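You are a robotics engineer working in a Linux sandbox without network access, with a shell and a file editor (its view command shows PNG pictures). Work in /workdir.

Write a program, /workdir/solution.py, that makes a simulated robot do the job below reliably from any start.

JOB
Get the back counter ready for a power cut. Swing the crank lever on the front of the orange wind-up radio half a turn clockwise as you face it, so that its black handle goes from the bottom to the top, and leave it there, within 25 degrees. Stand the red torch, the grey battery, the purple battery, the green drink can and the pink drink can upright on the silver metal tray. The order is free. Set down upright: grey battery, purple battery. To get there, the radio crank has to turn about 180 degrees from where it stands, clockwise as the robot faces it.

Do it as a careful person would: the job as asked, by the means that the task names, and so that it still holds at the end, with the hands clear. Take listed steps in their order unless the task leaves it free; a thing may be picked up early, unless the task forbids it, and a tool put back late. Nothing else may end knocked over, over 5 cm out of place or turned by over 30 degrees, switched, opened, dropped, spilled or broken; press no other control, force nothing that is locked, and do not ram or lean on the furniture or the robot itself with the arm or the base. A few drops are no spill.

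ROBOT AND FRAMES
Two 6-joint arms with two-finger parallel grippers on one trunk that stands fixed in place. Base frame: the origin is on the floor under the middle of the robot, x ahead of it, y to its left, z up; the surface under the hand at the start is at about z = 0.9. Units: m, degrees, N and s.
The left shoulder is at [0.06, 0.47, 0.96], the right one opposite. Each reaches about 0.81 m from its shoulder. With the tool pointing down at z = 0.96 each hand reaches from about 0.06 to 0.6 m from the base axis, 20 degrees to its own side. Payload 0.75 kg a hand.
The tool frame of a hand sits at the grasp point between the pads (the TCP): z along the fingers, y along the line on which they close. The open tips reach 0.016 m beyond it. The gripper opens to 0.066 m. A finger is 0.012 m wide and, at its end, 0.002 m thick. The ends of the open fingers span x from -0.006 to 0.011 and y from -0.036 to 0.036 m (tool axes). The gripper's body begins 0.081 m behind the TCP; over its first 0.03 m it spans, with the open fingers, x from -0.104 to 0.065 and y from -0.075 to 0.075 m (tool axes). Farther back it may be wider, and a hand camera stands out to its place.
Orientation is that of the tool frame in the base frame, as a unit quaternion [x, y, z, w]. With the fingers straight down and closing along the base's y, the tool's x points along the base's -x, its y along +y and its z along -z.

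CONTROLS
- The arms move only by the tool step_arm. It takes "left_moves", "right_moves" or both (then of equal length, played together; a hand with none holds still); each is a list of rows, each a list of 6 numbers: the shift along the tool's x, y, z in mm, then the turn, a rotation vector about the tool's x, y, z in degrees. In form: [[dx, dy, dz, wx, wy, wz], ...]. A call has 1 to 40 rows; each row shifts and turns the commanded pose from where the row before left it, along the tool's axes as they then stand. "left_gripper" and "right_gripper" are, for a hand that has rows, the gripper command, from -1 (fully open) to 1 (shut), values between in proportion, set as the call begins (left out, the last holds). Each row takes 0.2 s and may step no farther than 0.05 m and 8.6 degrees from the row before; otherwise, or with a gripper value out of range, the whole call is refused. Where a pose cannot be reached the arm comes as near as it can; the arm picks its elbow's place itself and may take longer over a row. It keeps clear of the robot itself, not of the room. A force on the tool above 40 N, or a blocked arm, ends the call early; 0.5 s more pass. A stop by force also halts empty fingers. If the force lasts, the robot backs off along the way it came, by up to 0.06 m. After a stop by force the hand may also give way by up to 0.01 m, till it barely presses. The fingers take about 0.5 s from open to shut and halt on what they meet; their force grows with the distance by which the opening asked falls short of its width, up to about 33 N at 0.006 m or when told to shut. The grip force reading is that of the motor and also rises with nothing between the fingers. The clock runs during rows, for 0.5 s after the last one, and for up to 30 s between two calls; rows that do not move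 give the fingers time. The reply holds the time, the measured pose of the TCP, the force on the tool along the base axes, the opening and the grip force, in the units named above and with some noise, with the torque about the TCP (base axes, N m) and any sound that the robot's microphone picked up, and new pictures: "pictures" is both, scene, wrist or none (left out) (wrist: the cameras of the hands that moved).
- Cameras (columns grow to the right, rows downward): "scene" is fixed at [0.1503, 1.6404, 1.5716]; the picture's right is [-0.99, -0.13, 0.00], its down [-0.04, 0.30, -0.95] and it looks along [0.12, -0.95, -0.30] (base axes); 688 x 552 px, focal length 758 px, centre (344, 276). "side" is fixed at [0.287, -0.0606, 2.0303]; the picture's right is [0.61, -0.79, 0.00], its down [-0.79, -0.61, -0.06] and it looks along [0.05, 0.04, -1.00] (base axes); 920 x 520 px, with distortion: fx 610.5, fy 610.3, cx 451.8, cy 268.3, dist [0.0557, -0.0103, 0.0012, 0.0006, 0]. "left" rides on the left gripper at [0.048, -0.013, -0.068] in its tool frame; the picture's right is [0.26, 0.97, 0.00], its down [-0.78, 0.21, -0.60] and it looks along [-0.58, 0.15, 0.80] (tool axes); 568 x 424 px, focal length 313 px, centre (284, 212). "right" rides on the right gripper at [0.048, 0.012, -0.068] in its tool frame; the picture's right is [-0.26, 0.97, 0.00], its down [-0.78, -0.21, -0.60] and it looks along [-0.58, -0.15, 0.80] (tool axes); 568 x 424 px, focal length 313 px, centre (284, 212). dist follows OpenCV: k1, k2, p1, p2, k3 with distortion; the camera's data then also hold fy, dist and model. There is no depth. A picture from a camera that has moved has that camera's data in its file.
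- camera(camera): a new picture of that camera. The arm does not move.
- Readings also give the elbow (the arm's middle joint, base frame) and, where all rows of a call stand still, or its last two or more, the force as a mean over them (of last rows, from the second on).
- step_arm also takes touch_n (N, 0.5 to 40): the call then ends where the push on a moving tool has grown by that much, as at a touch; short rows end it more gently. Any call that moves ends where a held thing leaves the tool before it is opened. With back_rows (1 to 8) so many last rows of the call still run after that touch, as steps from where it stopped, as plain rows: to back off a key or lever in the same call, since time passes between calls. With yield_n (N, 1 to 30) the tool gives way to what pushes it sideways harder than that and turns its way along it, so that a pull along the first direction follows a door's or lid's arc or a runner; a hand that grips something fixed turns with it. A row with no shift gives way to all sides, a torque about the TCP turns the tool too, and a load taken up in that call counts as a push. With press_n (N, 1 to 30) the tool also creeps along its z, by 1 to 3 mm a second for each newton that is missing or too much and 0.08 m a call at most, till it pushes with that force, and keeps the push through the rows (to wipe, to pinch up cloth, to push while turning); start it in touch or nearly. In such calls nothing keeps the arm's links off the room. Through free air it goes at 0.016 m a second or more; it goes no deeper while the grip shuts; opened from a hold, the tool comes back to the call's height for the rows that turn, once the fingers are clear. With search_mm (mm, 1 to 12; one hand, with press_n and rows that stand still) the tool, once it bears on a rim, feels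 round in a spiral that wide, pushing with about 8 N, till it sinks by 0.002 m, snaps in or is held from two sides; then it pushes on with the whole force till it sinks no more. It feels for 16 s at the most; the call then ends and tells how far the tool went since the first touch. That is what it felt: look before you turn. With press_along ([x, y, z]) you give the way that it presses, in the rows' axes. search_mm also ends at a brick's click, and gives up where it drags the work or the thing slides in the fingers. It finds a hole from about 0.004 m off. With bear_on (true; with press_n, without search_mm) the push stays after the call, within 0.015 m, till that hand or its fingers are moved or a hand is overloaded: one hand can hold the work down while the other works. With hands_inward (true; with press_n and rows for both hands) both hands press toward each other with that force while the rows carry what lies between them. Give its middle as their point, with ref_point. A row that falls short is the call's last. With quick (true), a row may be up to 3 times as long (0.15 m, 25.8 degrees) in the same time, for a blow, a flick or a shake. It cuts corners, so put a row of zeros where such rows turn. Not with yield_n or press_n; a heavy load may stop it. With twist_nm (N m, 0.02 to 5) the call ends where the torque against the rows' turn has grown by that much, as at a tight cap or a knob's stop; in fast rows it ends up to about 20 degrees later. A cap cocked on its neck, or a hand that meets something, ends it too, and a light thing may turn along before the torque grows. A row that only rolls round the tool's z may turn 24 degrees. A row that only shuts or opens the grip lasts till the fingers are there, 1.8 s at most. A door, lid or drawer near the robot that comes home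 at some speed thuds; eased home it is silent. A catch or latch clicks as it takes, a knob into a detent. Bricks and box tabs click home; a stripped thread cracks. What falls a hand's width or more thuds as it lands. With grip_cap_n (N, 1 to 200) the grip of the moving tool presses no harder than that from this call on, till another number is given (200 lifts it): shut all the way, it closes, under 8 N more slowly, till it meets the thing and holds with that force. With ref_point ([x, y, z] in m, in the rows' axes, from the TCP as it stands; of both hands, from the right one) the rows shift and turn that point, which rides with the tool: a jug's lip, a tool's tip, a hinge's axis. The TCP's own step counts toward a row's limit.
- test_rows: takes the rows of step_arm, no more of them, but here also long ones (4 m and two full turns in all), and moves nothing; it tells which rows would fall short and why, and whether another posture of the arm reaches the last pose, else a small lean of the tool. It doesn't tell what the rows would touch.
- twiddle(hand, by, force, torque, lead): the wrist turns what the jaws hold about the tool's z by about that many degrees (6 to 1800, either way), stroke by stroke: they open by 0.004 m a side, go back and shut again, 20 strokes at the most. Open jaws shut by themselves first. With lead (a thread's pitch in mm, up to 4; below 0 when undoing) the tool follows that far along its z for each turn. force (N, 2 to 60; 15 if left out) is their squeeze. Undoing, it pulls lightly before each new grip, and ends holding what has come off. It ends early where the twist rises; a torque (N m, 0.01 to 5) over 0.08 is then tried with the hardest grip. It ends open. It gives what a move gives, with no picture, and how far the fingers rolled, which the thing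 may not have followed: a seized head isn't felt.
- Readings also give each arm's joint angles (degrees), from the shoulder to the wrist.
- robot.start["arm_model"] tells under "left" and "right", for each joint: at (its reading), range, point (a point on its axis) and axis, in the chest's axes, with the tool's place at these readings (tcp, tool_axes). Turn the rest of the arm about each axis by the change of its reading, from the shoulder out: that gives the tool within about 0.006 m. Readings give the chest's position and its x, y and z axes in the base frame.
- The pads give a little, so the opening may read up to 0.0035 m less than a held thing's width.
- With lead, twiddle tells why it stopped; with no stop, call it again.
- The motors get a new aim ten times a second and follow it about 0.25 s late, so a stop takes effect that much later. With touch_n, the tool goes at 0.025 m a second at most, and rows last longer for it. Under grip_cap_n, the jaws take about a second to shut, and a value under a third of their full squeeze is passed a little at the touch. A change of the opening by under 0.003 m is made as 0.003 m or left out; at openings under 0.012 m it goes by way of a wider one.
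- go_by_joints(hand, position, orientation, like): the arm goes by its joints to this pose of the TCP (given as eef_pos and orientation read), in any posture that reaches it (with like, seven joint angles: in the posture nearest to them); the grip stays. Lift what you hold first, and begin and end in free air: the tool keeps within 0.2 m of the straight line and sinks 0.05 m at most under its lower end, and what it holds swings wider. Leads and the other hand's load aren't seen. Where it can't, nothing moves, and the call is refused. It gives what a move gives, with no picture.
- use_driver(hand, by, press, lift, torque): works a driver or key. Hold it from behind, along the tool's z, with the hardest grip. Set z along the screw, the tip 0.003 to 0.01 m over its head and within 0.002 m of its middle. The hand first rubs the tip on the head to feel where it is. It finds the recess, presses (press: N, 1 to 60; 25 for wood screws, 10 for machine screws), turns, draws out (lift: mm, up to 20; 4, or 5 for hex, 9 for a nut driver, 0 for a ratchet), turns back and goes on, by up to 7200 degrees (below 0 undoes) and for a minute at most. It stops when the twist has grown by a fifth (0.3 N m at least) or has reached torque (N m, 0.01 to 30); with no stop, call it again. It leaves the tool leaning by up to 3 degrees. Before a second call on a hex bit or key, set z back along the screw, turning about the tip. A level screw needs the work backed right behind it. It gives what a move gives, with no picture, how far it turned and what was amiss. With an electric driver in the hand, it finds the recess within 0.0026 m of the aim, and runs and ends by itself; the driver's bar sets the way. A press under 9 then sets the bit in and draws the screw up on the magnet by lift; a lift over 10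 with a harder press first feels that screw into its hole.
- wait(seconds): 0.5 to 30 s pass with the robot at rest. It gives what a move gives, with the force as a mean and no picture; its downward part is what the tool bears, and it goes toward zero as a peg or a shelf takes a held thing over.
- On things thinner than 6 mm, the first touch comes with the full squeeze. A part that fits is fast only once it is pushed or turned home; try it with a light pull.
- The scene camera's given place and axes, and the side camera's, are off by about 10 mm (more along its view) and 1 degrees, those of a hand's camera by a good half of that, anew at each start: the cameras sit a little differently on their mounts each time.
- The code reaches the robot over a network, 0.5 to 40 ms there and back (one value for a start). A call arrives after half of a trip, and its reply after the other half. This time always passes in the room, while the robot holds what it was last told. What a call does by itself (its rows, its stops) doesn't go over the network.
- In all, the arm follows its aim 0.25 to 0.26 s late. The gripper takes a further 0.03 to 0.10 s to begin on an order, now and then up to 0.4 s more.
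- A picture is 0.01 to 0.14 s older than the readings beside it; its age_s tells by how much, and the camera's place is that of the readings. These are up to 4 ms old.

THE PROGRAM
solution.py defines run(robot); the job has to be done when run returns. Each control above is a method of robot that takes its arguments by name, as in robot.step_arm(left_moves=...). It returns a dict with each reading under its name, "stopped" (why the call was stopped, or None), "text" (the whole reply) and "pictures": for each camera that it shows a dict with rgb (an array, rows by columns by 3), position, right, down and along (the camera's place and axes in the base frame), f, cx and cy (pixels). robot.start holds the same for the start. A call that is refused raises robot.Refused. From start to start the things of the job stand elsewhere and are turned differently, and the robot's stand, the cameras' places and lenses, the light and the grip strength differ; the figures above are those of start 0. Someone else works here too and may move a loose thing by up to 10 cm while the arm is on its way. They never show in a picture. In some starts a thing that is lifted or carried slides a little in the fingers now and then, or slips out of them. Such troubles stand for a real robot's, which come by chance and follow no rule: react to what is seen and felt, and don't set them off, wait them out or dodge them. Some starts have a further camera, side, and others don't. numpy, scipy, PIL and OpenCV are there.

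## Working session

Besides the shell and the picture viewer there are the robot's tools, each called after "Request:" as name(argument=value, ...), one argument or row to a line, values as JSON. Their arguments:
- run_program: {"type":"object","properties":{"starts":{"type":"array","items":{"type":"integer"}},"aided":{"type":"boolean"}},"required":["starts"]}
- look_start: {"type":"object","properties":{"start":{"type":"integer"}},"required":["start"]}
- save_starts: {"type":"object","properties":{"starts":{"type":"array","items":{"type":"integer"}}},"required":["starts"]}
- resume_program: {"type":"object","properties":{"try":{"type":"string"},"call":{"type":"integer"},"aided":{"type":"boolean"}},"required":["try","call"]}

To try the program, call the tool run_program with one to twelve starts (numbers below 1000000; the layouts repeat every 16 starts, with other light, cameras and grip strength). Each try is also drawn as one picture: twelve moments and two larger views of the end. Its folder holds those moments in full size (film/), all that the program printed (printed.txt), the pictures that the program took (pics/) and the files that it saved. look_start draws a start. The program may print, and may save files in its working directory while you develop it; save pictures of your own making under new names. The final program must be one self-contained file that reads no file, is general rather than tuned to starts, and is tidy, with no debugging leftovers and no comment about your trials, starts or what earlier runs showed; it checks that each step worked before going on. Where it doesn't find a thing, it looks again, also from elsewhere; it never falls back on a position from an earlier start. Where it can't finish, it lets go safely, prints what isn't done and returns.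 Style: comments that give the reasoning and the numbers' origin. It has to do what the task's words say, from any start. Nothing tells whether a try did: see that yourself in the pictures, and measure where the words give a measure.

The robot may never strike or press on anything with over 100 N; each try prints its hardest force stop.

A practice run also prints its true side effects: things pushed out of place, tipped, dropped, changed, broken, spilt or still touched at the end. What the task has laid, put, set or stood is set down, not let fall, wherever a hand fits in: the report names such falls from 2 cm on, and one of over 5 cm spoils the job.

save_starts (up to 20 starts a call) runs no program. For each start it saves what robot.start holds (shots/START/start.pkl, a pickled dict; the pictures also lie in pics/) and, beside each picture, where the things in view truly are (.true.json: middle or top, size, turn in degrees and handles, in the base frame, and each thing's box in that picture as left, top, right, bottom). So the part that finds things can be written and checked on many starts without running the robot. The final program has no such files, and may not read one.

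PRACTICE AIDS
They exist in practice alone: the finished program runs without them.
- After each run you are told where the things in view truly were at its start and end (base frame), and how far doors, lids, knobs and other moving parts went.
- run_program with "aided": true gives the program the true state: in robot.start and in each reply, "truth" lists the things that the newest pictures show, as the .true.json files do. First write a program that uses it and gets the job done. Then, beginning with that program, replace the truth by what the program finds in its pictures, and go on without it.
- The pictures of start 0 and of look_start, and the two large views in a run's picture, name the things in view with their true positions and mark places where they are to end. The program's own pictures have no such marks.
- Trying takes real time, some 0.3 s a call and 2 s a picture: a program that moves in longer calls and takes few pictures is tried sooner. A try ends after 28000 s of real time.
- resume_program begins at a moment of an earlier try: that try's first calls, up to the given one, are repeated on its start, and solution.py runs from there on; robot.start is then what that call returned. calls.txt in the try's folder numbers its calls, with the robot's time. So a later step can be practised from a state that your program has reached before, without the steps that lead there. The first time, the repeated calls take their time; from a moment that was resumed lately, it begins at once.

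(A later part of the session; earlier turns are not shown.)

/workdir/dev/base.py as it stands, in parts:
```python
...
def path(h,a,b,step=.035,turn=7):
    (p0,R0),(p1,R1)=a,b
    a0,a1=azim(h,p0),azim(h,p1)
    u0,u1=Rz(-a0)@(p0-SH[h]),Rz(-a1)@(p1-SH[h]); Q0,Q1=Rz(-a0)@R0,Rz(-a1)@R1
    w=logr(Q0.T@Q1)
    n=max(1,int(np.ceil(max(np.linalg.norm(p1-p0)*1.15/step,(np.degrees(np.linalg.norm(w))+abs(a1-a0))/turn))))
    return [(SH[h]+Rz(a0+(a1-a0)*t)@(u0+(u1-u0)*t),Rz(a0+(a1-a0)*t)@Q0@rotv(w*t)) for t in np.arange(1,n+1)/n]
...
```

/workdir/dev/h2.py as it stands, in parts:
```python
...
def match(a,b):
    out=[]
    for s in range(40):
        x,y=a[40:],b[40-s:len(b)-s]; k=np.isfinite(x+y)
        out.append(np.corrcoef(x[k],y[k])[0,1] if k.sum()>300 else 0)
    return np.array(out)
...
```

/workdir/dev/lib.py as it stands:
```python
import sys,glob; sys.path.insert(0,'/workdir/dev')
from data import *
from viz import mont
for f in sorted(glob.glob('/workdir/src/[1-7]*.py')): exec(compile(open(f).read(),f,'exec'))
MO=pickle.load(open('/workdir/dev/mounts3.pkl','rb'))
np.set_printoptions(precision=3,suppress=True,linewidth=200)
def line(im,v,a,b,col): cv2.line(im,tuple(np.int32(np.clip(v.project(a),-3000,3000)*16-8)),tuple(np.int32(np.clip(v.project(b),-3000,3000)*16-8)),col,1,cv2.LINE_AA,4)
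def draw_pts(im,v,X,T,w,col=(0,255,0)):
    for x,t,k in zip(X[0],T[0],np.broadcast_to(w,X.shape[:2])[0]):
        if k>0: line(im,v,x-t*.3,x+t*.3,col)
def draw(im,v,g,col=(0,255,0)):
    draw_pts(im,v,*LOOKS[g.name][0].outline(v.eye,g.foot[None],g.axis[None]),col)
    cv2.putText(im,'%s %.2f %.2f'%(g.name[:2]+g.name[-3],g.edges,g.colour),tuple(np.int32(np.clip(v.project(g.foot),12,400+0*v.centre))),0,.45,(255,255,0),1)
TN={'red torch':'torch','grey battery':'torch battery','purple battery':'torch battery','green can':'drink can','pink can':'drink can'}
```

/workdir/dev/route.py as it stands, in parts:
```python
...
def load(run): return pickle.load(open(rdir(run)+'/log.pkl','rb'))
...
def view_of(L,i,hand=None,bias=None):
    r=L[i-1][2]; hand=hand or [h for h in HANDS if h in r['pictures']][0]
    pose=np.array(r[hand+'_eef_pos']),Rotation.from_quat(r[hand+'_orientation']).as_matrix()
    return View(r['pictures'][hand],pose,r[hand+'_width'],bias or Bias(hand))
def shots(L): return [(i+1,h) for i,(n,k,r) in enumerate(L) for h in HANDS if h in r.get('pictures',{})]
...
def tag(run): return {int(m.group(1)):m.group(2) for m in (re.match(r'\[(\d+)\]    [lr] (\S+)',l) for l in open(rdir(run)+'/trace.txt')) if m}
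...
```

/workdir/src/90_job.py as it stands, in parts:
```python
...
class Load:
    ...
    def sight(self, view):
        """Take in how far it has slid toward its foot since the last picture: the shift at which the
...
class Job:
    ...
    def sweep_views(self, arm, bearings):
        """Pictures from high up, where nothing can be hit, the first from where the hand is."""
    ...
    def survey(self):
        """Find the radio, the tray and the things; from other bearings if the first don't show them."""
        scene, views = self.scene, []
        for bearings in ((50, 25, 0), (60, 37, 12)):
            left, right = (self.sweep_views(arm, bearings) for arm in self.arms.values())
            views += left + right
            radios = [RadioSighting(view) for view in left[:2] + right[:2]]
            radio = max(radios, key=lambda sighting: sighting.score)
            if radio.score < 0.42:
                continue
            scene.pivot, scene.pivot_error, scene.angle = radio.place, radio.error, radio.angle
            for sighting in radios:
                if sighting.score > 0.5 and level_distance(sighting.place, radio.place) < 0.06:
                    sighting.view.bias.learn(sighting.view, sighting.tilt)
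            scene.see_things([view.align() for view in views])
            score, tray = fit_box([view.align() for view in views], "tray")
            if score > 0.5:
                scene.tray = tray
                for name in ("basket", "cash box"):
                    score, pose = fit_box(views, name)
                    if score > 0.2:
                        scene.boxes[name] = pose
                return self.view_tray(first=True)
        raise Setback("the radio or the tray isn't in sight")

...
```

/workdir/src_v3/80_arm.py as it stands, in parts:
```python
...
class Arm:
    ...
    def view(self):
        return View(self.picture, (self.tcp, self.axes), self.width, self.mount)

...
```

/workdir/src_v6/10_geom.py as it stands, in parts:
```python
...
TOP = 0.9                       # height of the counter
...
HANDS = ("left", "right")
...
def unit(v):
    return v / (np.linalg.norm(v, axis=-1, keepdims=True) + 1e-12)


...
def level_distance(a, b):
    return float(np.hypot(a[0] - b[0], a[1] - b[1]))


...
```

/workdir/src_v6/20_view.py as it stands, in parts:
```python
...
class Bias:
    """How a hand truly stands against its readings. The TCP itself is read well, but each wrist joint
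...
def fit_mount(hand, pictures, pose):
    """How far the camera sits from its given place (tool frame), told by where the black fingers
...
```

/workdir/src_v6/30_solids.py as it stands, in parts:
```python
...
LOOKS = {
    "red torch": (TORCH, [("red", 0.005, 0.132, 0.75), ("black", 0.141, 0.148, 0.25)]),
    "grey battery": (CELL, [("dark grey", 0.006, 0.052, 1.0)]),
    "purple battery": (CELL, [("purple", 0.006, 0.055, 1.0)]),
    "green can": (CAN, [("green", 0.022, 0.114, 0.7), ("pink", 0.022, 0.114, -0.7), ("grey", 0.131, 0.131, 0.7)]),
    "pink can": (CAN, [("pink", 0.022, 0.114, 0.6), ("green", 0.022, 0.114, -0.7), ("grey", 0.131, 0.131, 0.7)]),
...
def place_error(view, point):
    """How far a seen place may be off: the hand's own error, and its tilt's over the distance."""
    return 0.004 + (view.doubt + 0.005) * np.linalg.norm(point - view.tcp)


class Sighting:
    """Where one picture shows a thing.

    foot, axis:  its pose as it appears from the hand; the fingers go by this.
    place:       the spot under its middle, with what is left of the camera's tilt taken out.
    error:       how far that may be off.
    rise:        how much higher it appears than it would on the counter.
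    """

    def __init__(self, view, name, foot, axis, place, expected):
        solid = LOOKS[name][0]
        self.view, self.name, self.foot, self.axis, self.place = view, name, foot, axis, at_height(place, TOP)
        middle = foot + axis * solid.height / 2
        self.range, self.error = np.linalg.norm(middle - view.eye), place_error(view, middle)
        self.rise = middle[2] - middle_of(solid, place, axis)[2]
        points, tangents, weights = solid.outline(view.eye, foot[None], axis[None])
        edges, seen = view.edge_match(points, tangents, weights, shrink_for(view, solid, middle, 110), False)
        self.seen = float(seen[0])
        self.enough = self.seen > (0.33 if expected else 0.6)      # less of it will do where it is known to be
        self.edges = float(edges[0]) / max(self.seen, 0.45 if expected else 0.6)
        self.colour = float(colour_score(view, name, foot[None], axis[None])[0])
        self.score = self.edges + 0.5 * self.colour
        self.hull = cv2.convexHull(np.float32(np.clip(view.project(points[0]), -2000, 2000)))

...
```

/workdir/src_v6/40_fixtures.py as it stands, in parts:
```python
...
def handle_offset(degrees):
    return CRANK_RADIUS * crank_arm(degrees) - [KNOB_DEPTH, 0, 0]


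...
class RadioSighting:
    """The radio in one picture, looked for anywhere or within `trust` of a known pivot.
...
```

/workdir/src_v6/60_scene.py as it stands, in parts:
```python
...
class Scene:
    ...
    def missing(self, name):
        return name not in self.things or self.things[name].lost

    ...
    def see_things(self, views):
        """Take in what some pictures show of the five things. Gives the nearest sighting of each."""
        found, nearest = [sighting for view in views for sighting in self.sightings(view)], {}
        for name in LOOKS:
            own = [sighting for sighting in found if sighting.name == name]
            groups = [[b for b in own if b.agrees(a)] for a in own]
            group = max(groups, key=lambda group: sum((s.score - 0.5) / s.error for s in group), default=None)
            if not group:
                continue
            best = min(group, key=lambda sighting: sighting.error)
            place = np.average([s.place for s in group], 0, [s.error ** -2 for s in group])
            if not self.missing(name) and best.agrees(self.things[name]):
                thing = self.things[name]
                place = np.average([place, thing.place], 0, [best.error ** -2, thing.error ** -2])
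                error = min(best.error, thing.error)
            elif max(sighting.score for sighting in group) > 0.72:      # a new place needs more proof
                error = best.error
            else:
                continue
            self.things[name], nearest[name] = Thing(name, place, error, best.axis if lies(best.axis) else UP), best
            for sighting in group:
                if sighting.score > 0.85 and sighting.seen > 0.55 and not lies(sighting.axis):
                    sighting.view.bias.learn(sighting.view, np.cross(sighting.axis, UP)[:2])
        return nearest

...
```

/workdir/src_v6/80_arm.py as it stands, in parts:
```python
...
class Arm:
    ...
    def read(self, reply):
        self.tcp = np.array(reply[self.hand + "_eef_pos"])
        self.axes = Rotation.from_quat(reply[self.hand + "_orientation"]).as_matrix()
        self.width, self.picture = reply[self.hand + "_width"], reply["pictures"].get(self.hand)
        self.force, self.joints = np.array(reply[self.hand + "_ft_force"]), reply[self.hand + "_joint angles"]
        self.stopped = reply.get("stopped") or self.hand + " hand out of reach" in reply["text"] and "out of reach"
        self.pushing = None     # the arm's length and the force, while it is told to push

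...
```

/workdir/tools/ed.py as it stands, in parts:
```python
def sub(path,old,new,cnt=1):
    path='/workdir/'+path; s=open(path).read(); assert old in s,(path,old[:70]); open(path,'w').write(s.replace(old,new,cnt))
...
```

```bash
cd /workdir/dev && nproc && cat > e10.py <<'E'
from route import *
import os
for d in sorted(glob.glob('/workdir/runs/02[1-9]*')):
    run=os.path.basename(d)
    if not os.path.exists(d+'/log.pkl'): continue
    L=load(run); tg=tag(run); last={}
    for l in open(d+'/trace.txt'):
        m=re.match(r'\[(\d+)\] see (\w+ \w+) ([\d.]+) seen ([\d.]+) rng ([\d.]+) at \((.*?)\) err \((.*?)\) tilt (\d+)',l)
        if not m: continue
        i=int(m.group(1)); t=tg.get(i,''); n=m.group(2)
        at=np.array(m.group(6).split(),float)/1000; e=np.array(m.group(7).split(),float)/1000
        old=last.get(n); last[n]=at
        r=L[i-1][2]; h=[x for x in HANDS if x in r['pictures']]
        if not h or old is None: continue
        eye=np.array(r['pictures'][h[0]]['position']); s=LOOKS[n][0]
        mid=np.r_[at,TOP+s.height/2]; ray=unit(mid-eye); lv=unit(ray[:2]); j=at-old
        jump=np.linalg.norm(j)
        if jump>.025 and 'let_go' not in t or np.linalg.norm(e)>.028:
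            print(run,i,t[:22].ljust(22),n[:6],'FALSE' if np.linalg.norm(e)>.028 else 'true ','sc',m.group(3),'seen',m.group(4),'rng',m.group(5),'sin %.2f'%-ray[2],'jump along %.0f across %.0f'%(1000*j@lv,1000*(lv[0]*j[1]-lv[1]*j[0])),'err %.0f'%(1000*np.linalg.norm(e)),'LIES' if 'LIES' in l else '')
E
export OMP_NUM_THREADS=1 OPENBLAS_NUM_THREADS=1; python e10.py
```

```text
2
021_start37 15 view_tray/look         purple FALSE sc 1.34 seen 0.48 rng 0.56 sin 0.56 jump along 14 across -6 err 46 
021_start37 91 preview/look           purple FALSE sc 0.77 seen 1.00 rng 0.57 sin 0.43 jump along 17 across -3 err 62 
021_start37 135 let_go/look            purple FALSE sc 1.15 seen 1.00 rng 0.67 sin 0.24 jump along 37 across -66 err 56 
021_start37 138 preview/look           purple true  sc 1.31 seen 1.00 rng 0.29 sin 0.80 jump along 1 across 58 err 2 
022_start32 193 look_for/look          pink c FALSE sc 0.67 seen 1.00 rng 0.70 sin 0.37 jump along -5 across -4 err 35 
022_start32 242 move_thing/look        purple true  sc 1.09 seen 0.61 rng 0.13 sin 0.72 jump along -2 across 63 err 5 
022_start4 128 look_for/look          purple true  sc 1.11 seen 1.00 rng 0.32 sin 0.98 jump along -94 across 28 err 2 
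022_start42 215 let_go/look            grey b FALSE sc 0.93 seen 0.73 rng 0.29 sin 0.55 jump along 82 across 36 err 59 
022_start42 223 preview/look           grey b FALSE sc 0.77 seen 1.00 rng 0.46 sin 0.51 jump along 92 across 5 err 53 
022_start43 197 move_thing/look        red to FALSE sc 1.01 seen 0.95 rng 0.47 sin 0.23 jump along 6 across -0 err 35 
022_start43 255 look_for/look          red to FALSE sc 0.76 seen 0.57 rng 0.50 sin 0.57 jump along 5 across 0 err 31 
022_start43 291 look_for/look          red to FALSE sc 0.77 seen 1.00 rng 0.62 sin 0.44 jump along 3 across 0 err 34 
023_start46 60 preview/look           pink c FALSE sc 0.70 seen 1.00 rng 0.54 sin 0.38 jump along -260 across -223 err 37 
024_start47 76 look_for/look          grey b true  sc 1.03 seen 1.00 rng 0.28 sin 0.86 jump along 147 across 210 err 5 
024_start47 103 look_for/look          green  true  sc 0.88 seen 1.00 rng 0.36 sin 0.61 jump along 47 across 2 err 4 LIES
024_start47 221 look_for/look          pink c true  sc 1.10 seen 1.00 rng 0.32 sin 0.73 jump along -195 across -248 err 11 LIES
024_start47 265 view_tray/look         red to true  sc 0.84 seen 0.93 rng 0.30 sin 0.90 jump along -14 across 31 err 7 
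024_start47 309 look_for/look          pink c true  sc 1.18 seen 1.00 rng 0.35 sin 0.65 jump along 198 across 199 err 5 LIES
024_start47 366 look_for/look          green  true  sc 0.81 seen 1.00 rng 0.42 sin 0.67 jump along -89 across 72 err 2 LIES
024_start47 398 look_for/look          green  true  sc 1.10 seen 1.00 rng 0.29 sin 0.74 jump along -179 across -229 err 6 
024_start47 452 let_go/look            grey b FALSE sc 0.87 seen 1.00 rng 0.45 sin 0.30 jump along 56 across -41 err 71 
024_start47 456 look_for/look          pink c true  sc 0.82 seen 1.00 rng 0.30 sin 0.71 jump along 377 across -361 err 18 
024_start47 461 view_tray/look         grey b true  sc 0.89 seen 1.00 rng 0.43 sin 0.75 jump along 41 across 66 err 14 
024_start48 41 look_for/look          green  true  sc 0.86 seen 0.64 rng 0.43 sin 0.51 jump along 482 across -78 err 0 LIES
024_start48 92 look_for/look          purple true  sc 1.31 seen 1.00 rng 0.32 sin 0.79 jump along -303 across 161 err 6 
024_start48 98 hover/look             green  FALSE sc 0.73 seen 0.40 rng 0.50 sin 0.27 jump along 5 across -1 err 29 
025_start49 112 look_for/look          purple true  sc 1.21 seen 1.00 rng 0.33 sin 0.95 jump along -82 across 21 err 4 
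025_start49 158 preview/look           purple FALSE sc 1.18 seen 1.00 rng 0.65 sin 0.37 jump along 47 across 32 err 53 
025_start49 161 hover/look             purple FALSE sc 1.30 seen 0.41 rng 0.55 sin 0.27 jump along 0 across -13 err 43 
025_start49 206 hover/look             purple true  sc 1.18 seen 1.00 rng 0.45 sin 0.28 jump along -12 across -25 err 12 
025_start50 102 let_go/look            purple FALSE sc 0.70 seen 1.00 rng 0.58 sin 0.27 jump along 10 across -3 err 43 
025_start50 152 hover/look             grey b true  sc 1.14 seen 0.65 rng 0.18 sin 0.47 jump along 48 across 31 err 2 
026_start32 129 look_for/look          purple true  sc 1.32 seen 0.93 rng 0.29 sin 0.85 jump along -32 across 42 err 4 
026_start43 96 hover/look             pink c FALSE sc 0.83 seen 0.74 rng 0.38 sin 0.26 jump along 90 across 2 err 91 
026_start43 123 preview/look           pink c true  sc 1.06 seen 0.71 rng 0.22 sin 0.89 jump along -84 across 34 err 2 
026_start43 207 let_go/look            green  FALSE sc 0.99 seen 0.70 rng 0.28 sin 0.17 jump along 51 across -2 err 53 
027_start52 128 hover/look             pink c FALSE sc 0.76 seen 0.86 rng 0.31 sin 0.38 jump along 50 across 0 err 52 
027_start52 158 hover/look             purple FALSE sc 0.95 seen 1.00 rng 0.37 sin 0.21 jump along 62 across 4 err 67 
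027_start52 184 preview/look           purple true  sc 1.26 seen 0.92 rng 0.26 sin 0.89 jump along -64 across 13 err 2 
027_start52 214 preview/look           pink c true  sc 1.18 seen 1.00 rng 0.26 sin 0.82 jump along -43 across 21 err 4 
027_start53 13 view_tray/look         purple FALSE sc 1.28 seen 0.63 rng 0.56 sin 0.58 jump along 5 across -9 err 30 
027_start53 128 let_go/look            grey b FALSE sc 1.02 seen 1.00 rng 0.56 sin 0.24 jump along 28 across -51 err 44 
027_start53 165 hover/look             grey b true  sc 0.74 seen 1.00 rng 0.30 sin 0.57 jump along 43 across 27 err 8 
027_start53 248 let_go/look            red to FALSE sc 0.77 seen 1.00 rng 0.39 sin 0.31 jump along 18 across -26 err 31 
027_start53 253 view_tray/look         red to true  sc 1.06 seen 0.91 rng 0.33 sin 0.80 jump along 18 across 27 err 1 
027_start54 226 look_for/look          pink c true  sc 1.22 seen 1.00 rng 0.28 sin 0.77 jump along -2 across -55 err 5 
027_start55 192 let_go/look            red to FALSE sc 0.81 seen 0.65 rng 0.32 sin 0.17 jump along 96 across -6 err 99 
027_start55 198 hover/look             green  FALSE sc 0.78 seen 0.91 rng 0.28 sin 0.41 jump along 41 across 10 err 43 
027_start55 224 preview/look           green  true  sc 1.03 seen 0.94 rng 0.26 sin 0.77 jump along -16 across -36 err 5 
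027_start55 251 let_go/look            grey b FALSE sc 0.77 seen 0.63 rng 0.35 sin 0.52 jump along -28 across -31 err 41 
027_start55 256 view_tray/look         red to true  sc 0.96 seen 1.00 rng 0.45 sin 0.60 jump along -83 across -2 err 16 
027_start57 147 let_go/look            pink c FALSE sc 0.76 seen 0.41 rng 0.56 sin 0.08 jump along 12 across 2 err 37 
027_start57 157 look_for/look          purple true  sc 1.26 seen 0.96 rng 0.33 sin 0.74 jump along 40 across 54 err 6 
```

```bash
cd /workdir && export OMP_NUM_THREADS=1 OPENBLAS_NUM_THREADS=1 && PYTHONPATH=tools python - <<'E'
from ed import *
sub('src/30_solids.py','''    error:       how far that may be off.
''','''    error:       how far that may be off. At a flat angle of view, a small error in the camera's
                 tilt shifts a thing a long way along the line of sight.
    sure:        seen from above or from near by, so that this can't have happened.
''')
sub('src/30_solids.py','''        self.range, self.error = np.linalg.norm(middle - view.eye), place_error(view, middle)
''','''        self.range, steep = np.linalg.norm(middle - view.eye), unit(view.eye - middle)[2]
        self.error = place_error(view, middle) * 0.6 / np.clip(steep, 0.15, 0.6)
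        self.sure = steep > 0.6 or self.range < 0.2
''')
sub('src/60_scene.py','''            elif max(sighting.score for sighting in group) > 0.72:      # a new place needs more proof
                error = best.error
''','''            elif max(sighting.score for sighting in group) > 0.72 and (best.sure or self.missing(name)):
                error = best.error      # a new place needs more proof than a known one
''')
sub('src/90_job.py','''            left, right = (self.sweep_views(arm, bearings) for arm in self.arms.values())
            views += left + right
            radios = [RadioSighting(view) for view in left[:2] + right[:2]]
''','''            fresh = [view for arm in self.arms.values() for view in self.sweep_views(arm, bearings)]
            views += fresh
            radios = [RadioSighting(view) for view in fresh]
''')
E
tools/build.sh; cat dev/lib.py; cd dev; cat > r6.py <<'E'
from route import *
import os,time
from multiprocessing import Pool
def one(d):
    run=os.path.basename(d)
    L=load(run); S=shots(L); out=[]
    T=[t for n,k,r in L for t in r.get('truth') or [] if t['name']=='radio crank'][0]
    piv=np.array(T['handles'][0])-handle_offset(0.0)
    for h in HANDS:
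        own=[i for i,x in S if x==h][:4]; r=L[own[-1]-1][2]; b=Bias(h)
        q,m=fit_mount(h,[L[i-1][2]['pictures'][h] for i in own],(np.array(r[h+'_eef_pos']),Rotation.from_quat(r[h+'_orientation']).as_matrix()))
        if q>.3: b.mount=m
        for i in own:
            s=RadioSighting(view_of(L,i,h,b)); out.append('%.2f/%3.0f/%3.0f'%(s.score,1000*level_distance(s.place,piv),s.angle))
    return run+' '+' '.join(out)
D=[d for d in sorted(glob.glob('/workdir/runs/0[12]*')) if os.path.exists(d+'/log.pkl') and os.path.basename(d)[:3] in('018','019','022','023','025','026','027')]
D=[d for d in D if 'sweep_views' in open(d+'/trace.txt').read(3000)]
with Pool(2) as p:
    for l in p.imap(one,D): print(l,flush=True)
E
time python r6.py
```

```text
1991 solution.py
import sys,glob; sys.path.insert(0,'/workdir/dev')
from data import *
from viz import mont
for f in sorted(glob.glob('/workdir/src/[1-7]*.py')): exec(compile(open(f).read(),f,'exec'))
MO=pickle.load(open('/workdir/dev/mounts3.pkl','rb'))
np.set_printoptions(precision=3,suppress=True,linewidth=200)
def line(im,v,a,b,col): cv2.line(im,tuple(np.int32(np.clip(v.project(a),-3000,3000)*16-8)),tuple(np.int32(np.clip(v.project(b),-3000,3000)*16-8)),col,1,cv2.LINE_AA,4)
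def draw_pts(im,v,X,T,w,col=(0,255,0)):
    for x,t,k in zip(X[0],T[0],np.broadcast_to(w,X.shape[:2])[0]):
        if k>0: line(im,v,x-t*.3,x+t*.3,col)
def draw(im,v,g,col=(0,255,0)):
    draw_pts(im,v,*LOOKS[g.name][0].outline(v.eye,g.foot[None],g.axis[None]),col)
    cv2.putText(im,'%s %.2f %.2f'%(g.name[:2]+g.name[-3],g.edges,g.colour),tuple(np.int32(np.clip(v.project(g.foot),12,400+0*v.centre))),0,.45,(255,255,0),1)
TN={'red torch':'torch','grey battery':'torch battery','purple battery':'torch battery','green can':'drink can','pink can':'drink can'}
022_start32 0.12/353/239 0.40/ 44/ -1 0.52/ 14/  2 0.28/275/-57 0.53/ 23/ -6 0.43/ 17/ -8 0.44/ 21/-11 0.12/333/ 11
022_start4 0.43/ 10/  5 0.46/  5/  0 0.53/ 12/  4 0.26/252/251 0.19/592/ 82 0.47/ 23/ -8 0.25/ 35/-11 0.03/384/246
022_start42 0.60/  7/ -1 0.46/ 31/  2 0.49/ 10/  2 0.23/323/220 0.18/449/-30 0.41/  8/ -7 0.19/153/-25 0.11/366/ 61
022_start43 0.60/ 16/ -0 0.45/ 20/  3 0.45/ 59/  8 0.28/454/-77 0.47/ 19/ -3 0.44/  4/ -5 0.48/ 25/ -4 0.03/225/ 65
023_start44 0.63/ 13/ -2 0.39/ 59/ -1 0.51/ 23/  2 0.12/236/-78 0.00/ 18/210
023_start45 0.57/  6/ -0 0.40/ 17/  0 0.47/ 15/  3 0.16/217/103 0.26/ 91/  2 0.43/ 15/ -8 0.46/ 19/ -7 0.12/480/ 34
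023_start46 0.48/  6/ -2 0.43/ 38/ -1 0.51/ 10/  2 0.16/100/183 0.12/ 91/188 0.42/ 12/ -7 0.08/ 52/-17 0.04/387/215
025_start49 0.24/562/-22 0.43/ 43/  1 0.23/220/ -1 0.18/556/226 0.55/ 23/ -3 0.48/ 53/ -3 0.49/  5/ -3 0.05/196/-26
025_start50 0.23/594/-73 0.47/ 23/  3 0.20/ 82/118 0.11/543/-86 0.51/ 28/ -4 0.51/ 29/ -1 0.49/  9/ -3 0.19/192/101
026_start32 0.12/341/230 0.43/ 45/  0 0.52/ 21/  3 0.28/272/264 0.53/ 21/ -6 0.46/ 21/ -8 0.45/ 18/ -5 0.05/337/221
026_start43 0.60/ 18/ -0 0.47/ 21/  3 0.50/ 32/  6 0.29/437/-72 0.47/ 19/ -3 0.44/ 10/ -7 0.47/ 23/ -6 0.02/289/147
026_start51 0.56/  9/ -1 0.48/ 18/  2 0.50/ 24/  3 0.20/319/240 0.00/ 18/-14 0.41/ 15/ -9 0.19/ 66/-14 0.01/403/225
027_start52 0.13/ 89/ -5 0.39/ 49/  1 0.52/ 10/  3 0.17/167/218 0.00/ 72/-30 0.45/  3/ -5 0.19/169/-19 0.04/445/234
027_start53 0.17/ 62/ -5 0.44/ 47/  5 0.21/127/133 0.15/388/110 0.23/382/107 0.49/  7/ -5 0.35/ 44/ -9 0.08/200/154
027_start54 0.57/ 18/ -1 0.32/ 82/ -1 0.49/ 23/  2 0.23/317/-84 0.47/ 26/ -4 0.44/ 10/ -3 0.13/ 85/ -9 0.03/404/248
027_start55 0.27/ 80/  1 0.28/ 69/  3 0.52/ 23/  1 0.20/187/-22 0.24/ 64/-10 0.41/  2/ -4 0.06/ 59/227 0.09/474/ 15
027_start56 0.07/333/ 46 0.45/ 22/ -1 0.53/ 17/  3 0.27/322/-65 0.18/540/214 0.41/  5/ -5 0.13/144/ -7 0.08/435/-40
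027_start57 0.61/  7/ -1 0.48/ 10/  5 0.52/ 16/  5 0.27/351/-60 0.04/148/169 0.43/ 19/ -4 0.18/168/ -1 0.06/346/-44
real	0m53.303s
user	1m43.313s
sys	0m1.137s
```

Request:
run_program(
  starts=[55,52,58,59,60,61],
  aided=true,
)

```text
start 55: the program ran to its end; ended at 529 s after 247 calls; force stops 0; side effects: none; picture: runs/028_start55/film.png
truly, at the start (base frame, m): radio crank middle [0.707, 0.14, 0.961], turned to 0.0 degrees (shut 0.0, open 360.0); torch battery middle [0.442, -0.279, 0.93], turned 131.0 degrees; baking tray middle [0.554, 0.101, 0.909], turned 91.0 degrees; torch middle [0.354, -0.107, 0.975], turned -111.0 degrees; torch battery middle [0.554, -0.133, 0.93], turned -88.0 degrees; drink can middle [0.572, 0.522, 0.967], turned -87.0 degrees; drink can middle [0.551, 0.427, 0.967], turned -86.0 degrees; wind-up radio power switch middle [0.72, 0.25, 1.035], turned to 0.0 degrees (shut 0.0, open 90.0); pod key middle [0.727, 0.43, 0.904], turned -72.0 degrees
truly, at the end (base frame, m): radio crank middle [0.707, 0.138, 1.008], turned to 185.0 degrees (shut 0.0, open 360.0); torch battery middle [0.495, -0.027, 0.934], turned 180.0 degrees; baking tray middle [0.554, 0.101, 0.909], turned 91.0 degrees; torch middle [0.525, 0.065, 0.979], turned -73.0 degrees; torch battery middle [0.588, -0.024, 0.934], turned -133.0 degrees; drink can middle [0.482, 0.192, 0.971], turned -128.0 degrees; drink can middle [0.58, 0.165, 0.971], turned -160.0 degrees
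truly, parts that move: radio crank turns from 0 (shut) to 360 (open) degrees: 0 at the start, -0.4 to 185 on the way, 185 at the end; wind-up radio power switch turns from 0 (shut) to 90 (open) degrees: 0 at the start, 0 to 0 on the way, 0 at the end; pod key cabinet door turns from 0 (shut) to 105 (open) degrees: 0 at the start, 0 to 0 on the way, 0 at the end; petty cash box lid turns from 0 (shut) to 105 (open) degrees: -0 at the start, -0 to -0 on the way, -0 at the end
Done: the crank is at the top and the things are on the tray.
calls 248 time 529.4 cpu 82

start 52: the program ran to its end; ended at 543 s after 247 calls; force stops 0; side effects: none; picture: runs/028_start52/film.png
truly, at the start (base frame, m): radio crank middle [0.657, 0.14, 0.961], turned to 0.0 degrees (shut 0.0, open 360.0); torch battery middle [0.341, -0.252, 0.93], turned -22.0 degrees; baking tray middle [0.479, 0.142, 0.909], turned 102.0 degrees; torch middle [0.402, -0.143, 0.975], turned 105.0 degrees; torch battery middle [0.511, -0.242, 0.93], turned -160.0 degrees; drink can middle [0.344, 0.523, 0.967], turned -59.0 degrees; drink can middle [0.433, 0.468, 0.967], turned -3.0 degrees; wind-up radio power switch middle [0.67, 0.25, 1.035], turned to 0.0 degrees (shut 0.0, open 90.0); pod key middle [0.599, 0.43, 0.904], turned -72.0 degrees; pod key middle [0.599, 0.487, 0.904], turned -78.0 degrees; pod key middle [0.6, 0.543, 0.904], turned -84.0 degrees
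truly, at the end (base frame, m): radio crank middle [0.657, 0.141, 1.009], turned to 178.8 degrees (shut 0.0, open 360.0); torch battery middle [0.415, 0.09, 0.934], turned 12.0 degrees; baking tray middle [0.479, 0.142, 0.909], turned 102.0 degrees; torch middle [0.527, 0.049, 0.979], turned 79.0 degrees; torch battery middle [0.433, 0.0, 0.934], turned -119.0 degrees; drink can middle [0.504, 0.147, 0.971], turned -105.0 degrees; drink can middle [0.422, 0.226, 0.971], turned -37.0 degrees
truly, parts that move: radio crank turns from 0 (shut) to 360 (open) degrees: 0 at the start, 0 to 178.8 on the way, 178.8 at the end; wind-up radio power switch turns from 0 (shut) to 90 (open) degrees: 0 at the start, 0 to 0 on the way, 0 at the end
Done: the crank is at the top and the things are on the tray.
calls 248 time 543.1 cpu 85

start 58: the program ran to its end; ended at 561 s after 247 calls; force stops 0; side effects: none; picture: runs/028_start58/film.png
truly, at the start (base frame, m): radio crank middle [0.657, 0.09, 0.961], turned to 0.0 degrees (shut 0.0, open 360.0); torch battery middle [0.333, -0.348, 0.93], turned 74.0 degrees; baking tray middle [0.506, -0.01, 0.909], turned -107.0 degrees; torch middle [0.409, -0.344, 0.975], turned 66.0 degrees; torch battery middle [0.479, -0.378, 0.93], turned -158.0 degrees; drink can middle [0.314, 0.366, 0.967], turned -167.0 degrees; drink can middle [0.452, 0.281, 0.967], turned -90.0 degrees; pod key middle [0.565, 0.284, 0.904], turned -72.0 degrees; pod key middle [0.566, 0.34, 0.904], turned -78.0 degrees; wind-up radio power switch middle [0.67, 0.2, 1.035], turned to 0.0 degrees (shut 0.0, open 90.0); pod key middle [0.566, 0.397, 0.904], turned -84.0 degrees
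truly, at the end (base frame, m): radio crank middle [0.657, 0.087, 1.008], turned to 186.2 degrees (shut 0.0, open 360.0); torch battery middle [0.431, -0.117, 0.934], turned 121.0 degrees; baking tray middle [0.506, -0.01, 0.909], turned -107.0 degrees; torch middle [0.462, -0.029, 0.979], turned 92.0 degrees; torch battery middle [0.552, -0.055, 0.934], turned -43.0 degrees; drink can middle [0.464, 0.098, 0.971], turned -174.0 degrees; drink can middle [0.57, 0.099, 0.971], turned -102.0 degrees
truly, parts that move: radio crank turns from 0 (shut) to 360 (open) degrees: 0 at the start, -0.2 to 186.2 on the way, 186.2 at the end; wind-up radio power switch turns from 0 (shut) to 90 (open) degrees: 0 at the start, 0 to 0 on the way, 0 at the end
Done: the crank is at the top and the things are on the tray.
calls 248 time 560.5 cpu 82

start 59: the program ran to its end; ended at 558 s after 247 calls; force stops 0; side effects: none; picture: runs/028_start59/film.png
truly, at the start (base frame, m): radio crank middle [0.707, -0.06, 0.961], turned to 0.0 degrees (shut 0.0, open 360.0); torch battery middle [0.504, -0.425, 0.93], turned -14.0 degrees; baking tray middle [0.481, -0.014, 0.909], turned 8.0 degrees; torch middle [0.474, -0.337, 0.975], turned -178.0 degrees; torch battery middle [0.547, -0.265, 0.93], turned -126.0 degrees; drink can middle [0.361, 0.348, 0.967], turned 121.0 degrees; drink can middle [0.393, 0.243, 0.967], turned 161.0 degrees; pod key middle [0.615, 0.265, 0.904], turned -72.0 degrees; wind-up radio power switch middle [0.72, 0.05, 1.035], turned to 0.0 degrees (shut 0.0, open 90.0)
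truly, at the end (base frame, m): radio crank middle [0.707, -0.058, 1.008], turned to 175.6 degrees (shut 0.0, open 360.0); torch battery middle [0.486, -0.077, 0.934], turned 66.0 degrees; baking tray middle [0.48, -0.013, 0.909], turned 8.0 degrees; torch middle [0.355, -0.026, 0.979], turned -155.0 degrees; torch battery middle [0.574, -0.064, 0.934], turned -68.0 degrees; drink can middle [0.564, 0.04, 0.971], turned 116.0 degrees; drink can middle [0.444, 0.015, 0.971], turned 159.0 degrees
truly, parts that move: radio crank turns from 0 (shut) to 360 (open) degrees: 0 at the start, -0.6 to 175.8 on the way, 175.6 at the end; wind-up radio power switch turns from 0 (shut) to 90 (open) degrees: 0 at the start, 0 to 0 on the way, 0 at the end; pod key cabinet door turns from 0 (shut) to 105 (open) degrees: 0 at the start, 0 to 0 on the way, 0 at the end
Done: the crank is at the top and the things are on the tray.
calls 248 time 557.7 cpu 82

start 60: the program ran to its end; ended at 579 s after 254 calls; force stops 0; side effects: none; picture: runs/028_start60/film.png
truly, at the start (base frame, m): radio crank middle [0.657, 0.14, 0.961], turned to 0.0 degrees (shut 0.0, open 360.0); torch battery middle [0.31, -0.302, 0.93], turned 109.0 degrees; baking tray middle [0.487, 0.164, 0.909], turned -178.0 degrees; torch middle [0.361, -0.21, 0.975], turned 24.0 degrees; torch battery middle [0.627, -0.199, 0.93], turned 52.0 degrees; drink can middle [0.319, 0.419, 0.967], turned 1.0 degrees; drink can middle [0.457, 0.412, 0.967], turned -74.0 degrees; wind-up radio power switch middle [0.67, 0.25, 1.035], turned to 0.0 degrees (shut 0.0, open 90.0); pod key middle [0.609, 0.43, 0.904], turned -72.0 degrees; pod key middle [0.61, 0.486, 0.904], turned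 -78.0 degrees; pod key middle [0.61, 0.543, 0.904], turned -84.0 degrees; pod key middle [0.61, 0.6, 0.904], turned -90.0 degrees
truly, at the end (base frame, m): radio crank middle [0.657, 0.136, 1.008], turned to 189.8 degrees (shut 0.0, open 360.0); torch battery middle [0.344, 0.101, 0.934], turned 152.0 degrees; baking tray middle [0.487, 0.164, 0.909], turned -178.0 degrees; torch middle [0.441, 0.102, 0.979], turned 23.0 degrees; torch battery middle [0.373, 0.167, 0.934], turned 75.0 degrees; drink can middle [0.466, 0.205, 0.971], turned -22.0 degrees; drink can middle [0.566, 0.177, 0.971], turned -126.0 degrees
truly, parts that move: radio crank turns from 0 (shut) to 360 (open) degrees: 0 at the start, 0 to 189.8 on the way, 189.8 at the end; wind-up radio power switch turns from 0 (shut) to 90 (open) degrees: 0 at the start, 0 to 0 on the way, 0 at the end
Done: the crank is at the top and the things are on the tray.
calls 255 time 579.1 cpu 79

start 61: the program ran to its end; ended at 582 s after 263 calls; force stops 4, the hardest at 40 N; side effects: none; picture: runs/028_start61/film.png
truly, at the start (base frame, m): radio crank middle [0.707, 0.09, 0.961], turned to 0.0 degrees (shut 0.0, open 360.0); torch battery middle [0.55, -0.272, 0.93], turned -109.0 degrees; baking tray middle [0.486, 0.162, 0.909], turned 19.0 degrees; torch middle [0.511, -0.193, 0.975], turned -20.0 degrees; torch battery middle [0.59, -0.151, 0.93], turned -27.0 degrees; drink can middle [0.358, 0.552, 0.967], turned 108.0 degrees; drink can middle [0.414, 0.413, 0.967], turned -176.0 degrees; wind-up radio power switch middle [0.72, 0.2, 1.035], turned to 0.0 degrees (shut 0.0, open 90.0); pod key middle [0.615, 0.448, 0.904], turned -72.0 degrees
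truly, at the end (base frame, m): radio crank middle [0.707, 0.089, 1.009], turned to 182.7 degrees (shut 0.0, open 360.0); torch battery middle [0.387, 0.046, 0.934], turned -72.0 degrees; baking tray middle [0.486, 0.162, 0.909], turned 19.0 degrees; torch middle [0.363, 0.138, 0.979], turned 31.0 degrees; torch battery middle [0.476, 0.075, 0.934], turned 26.0 degrees; drink can middle [0.468, 0.193, 0.971], turned 28.0 degrees; drink can middle [0.574, 0.154, 0.971], turned 132.0 degrees
truly, parts that move: radio crank turns from 0 (shut) to 360 (open) degrees: 0 at the start, 0 to 182.7 on the way, 182.7 at the end; wind-up radio power switch turns from 0 (shut) to 90 (open) degrees: 0 at the start, 0 to 0 on the way, 0 at the end
Setback (red torch): the red torch doesn't show where it was
Done: the crank is at the top and the things are on the tray.
calls 264 time 582.3 cpu 83
```

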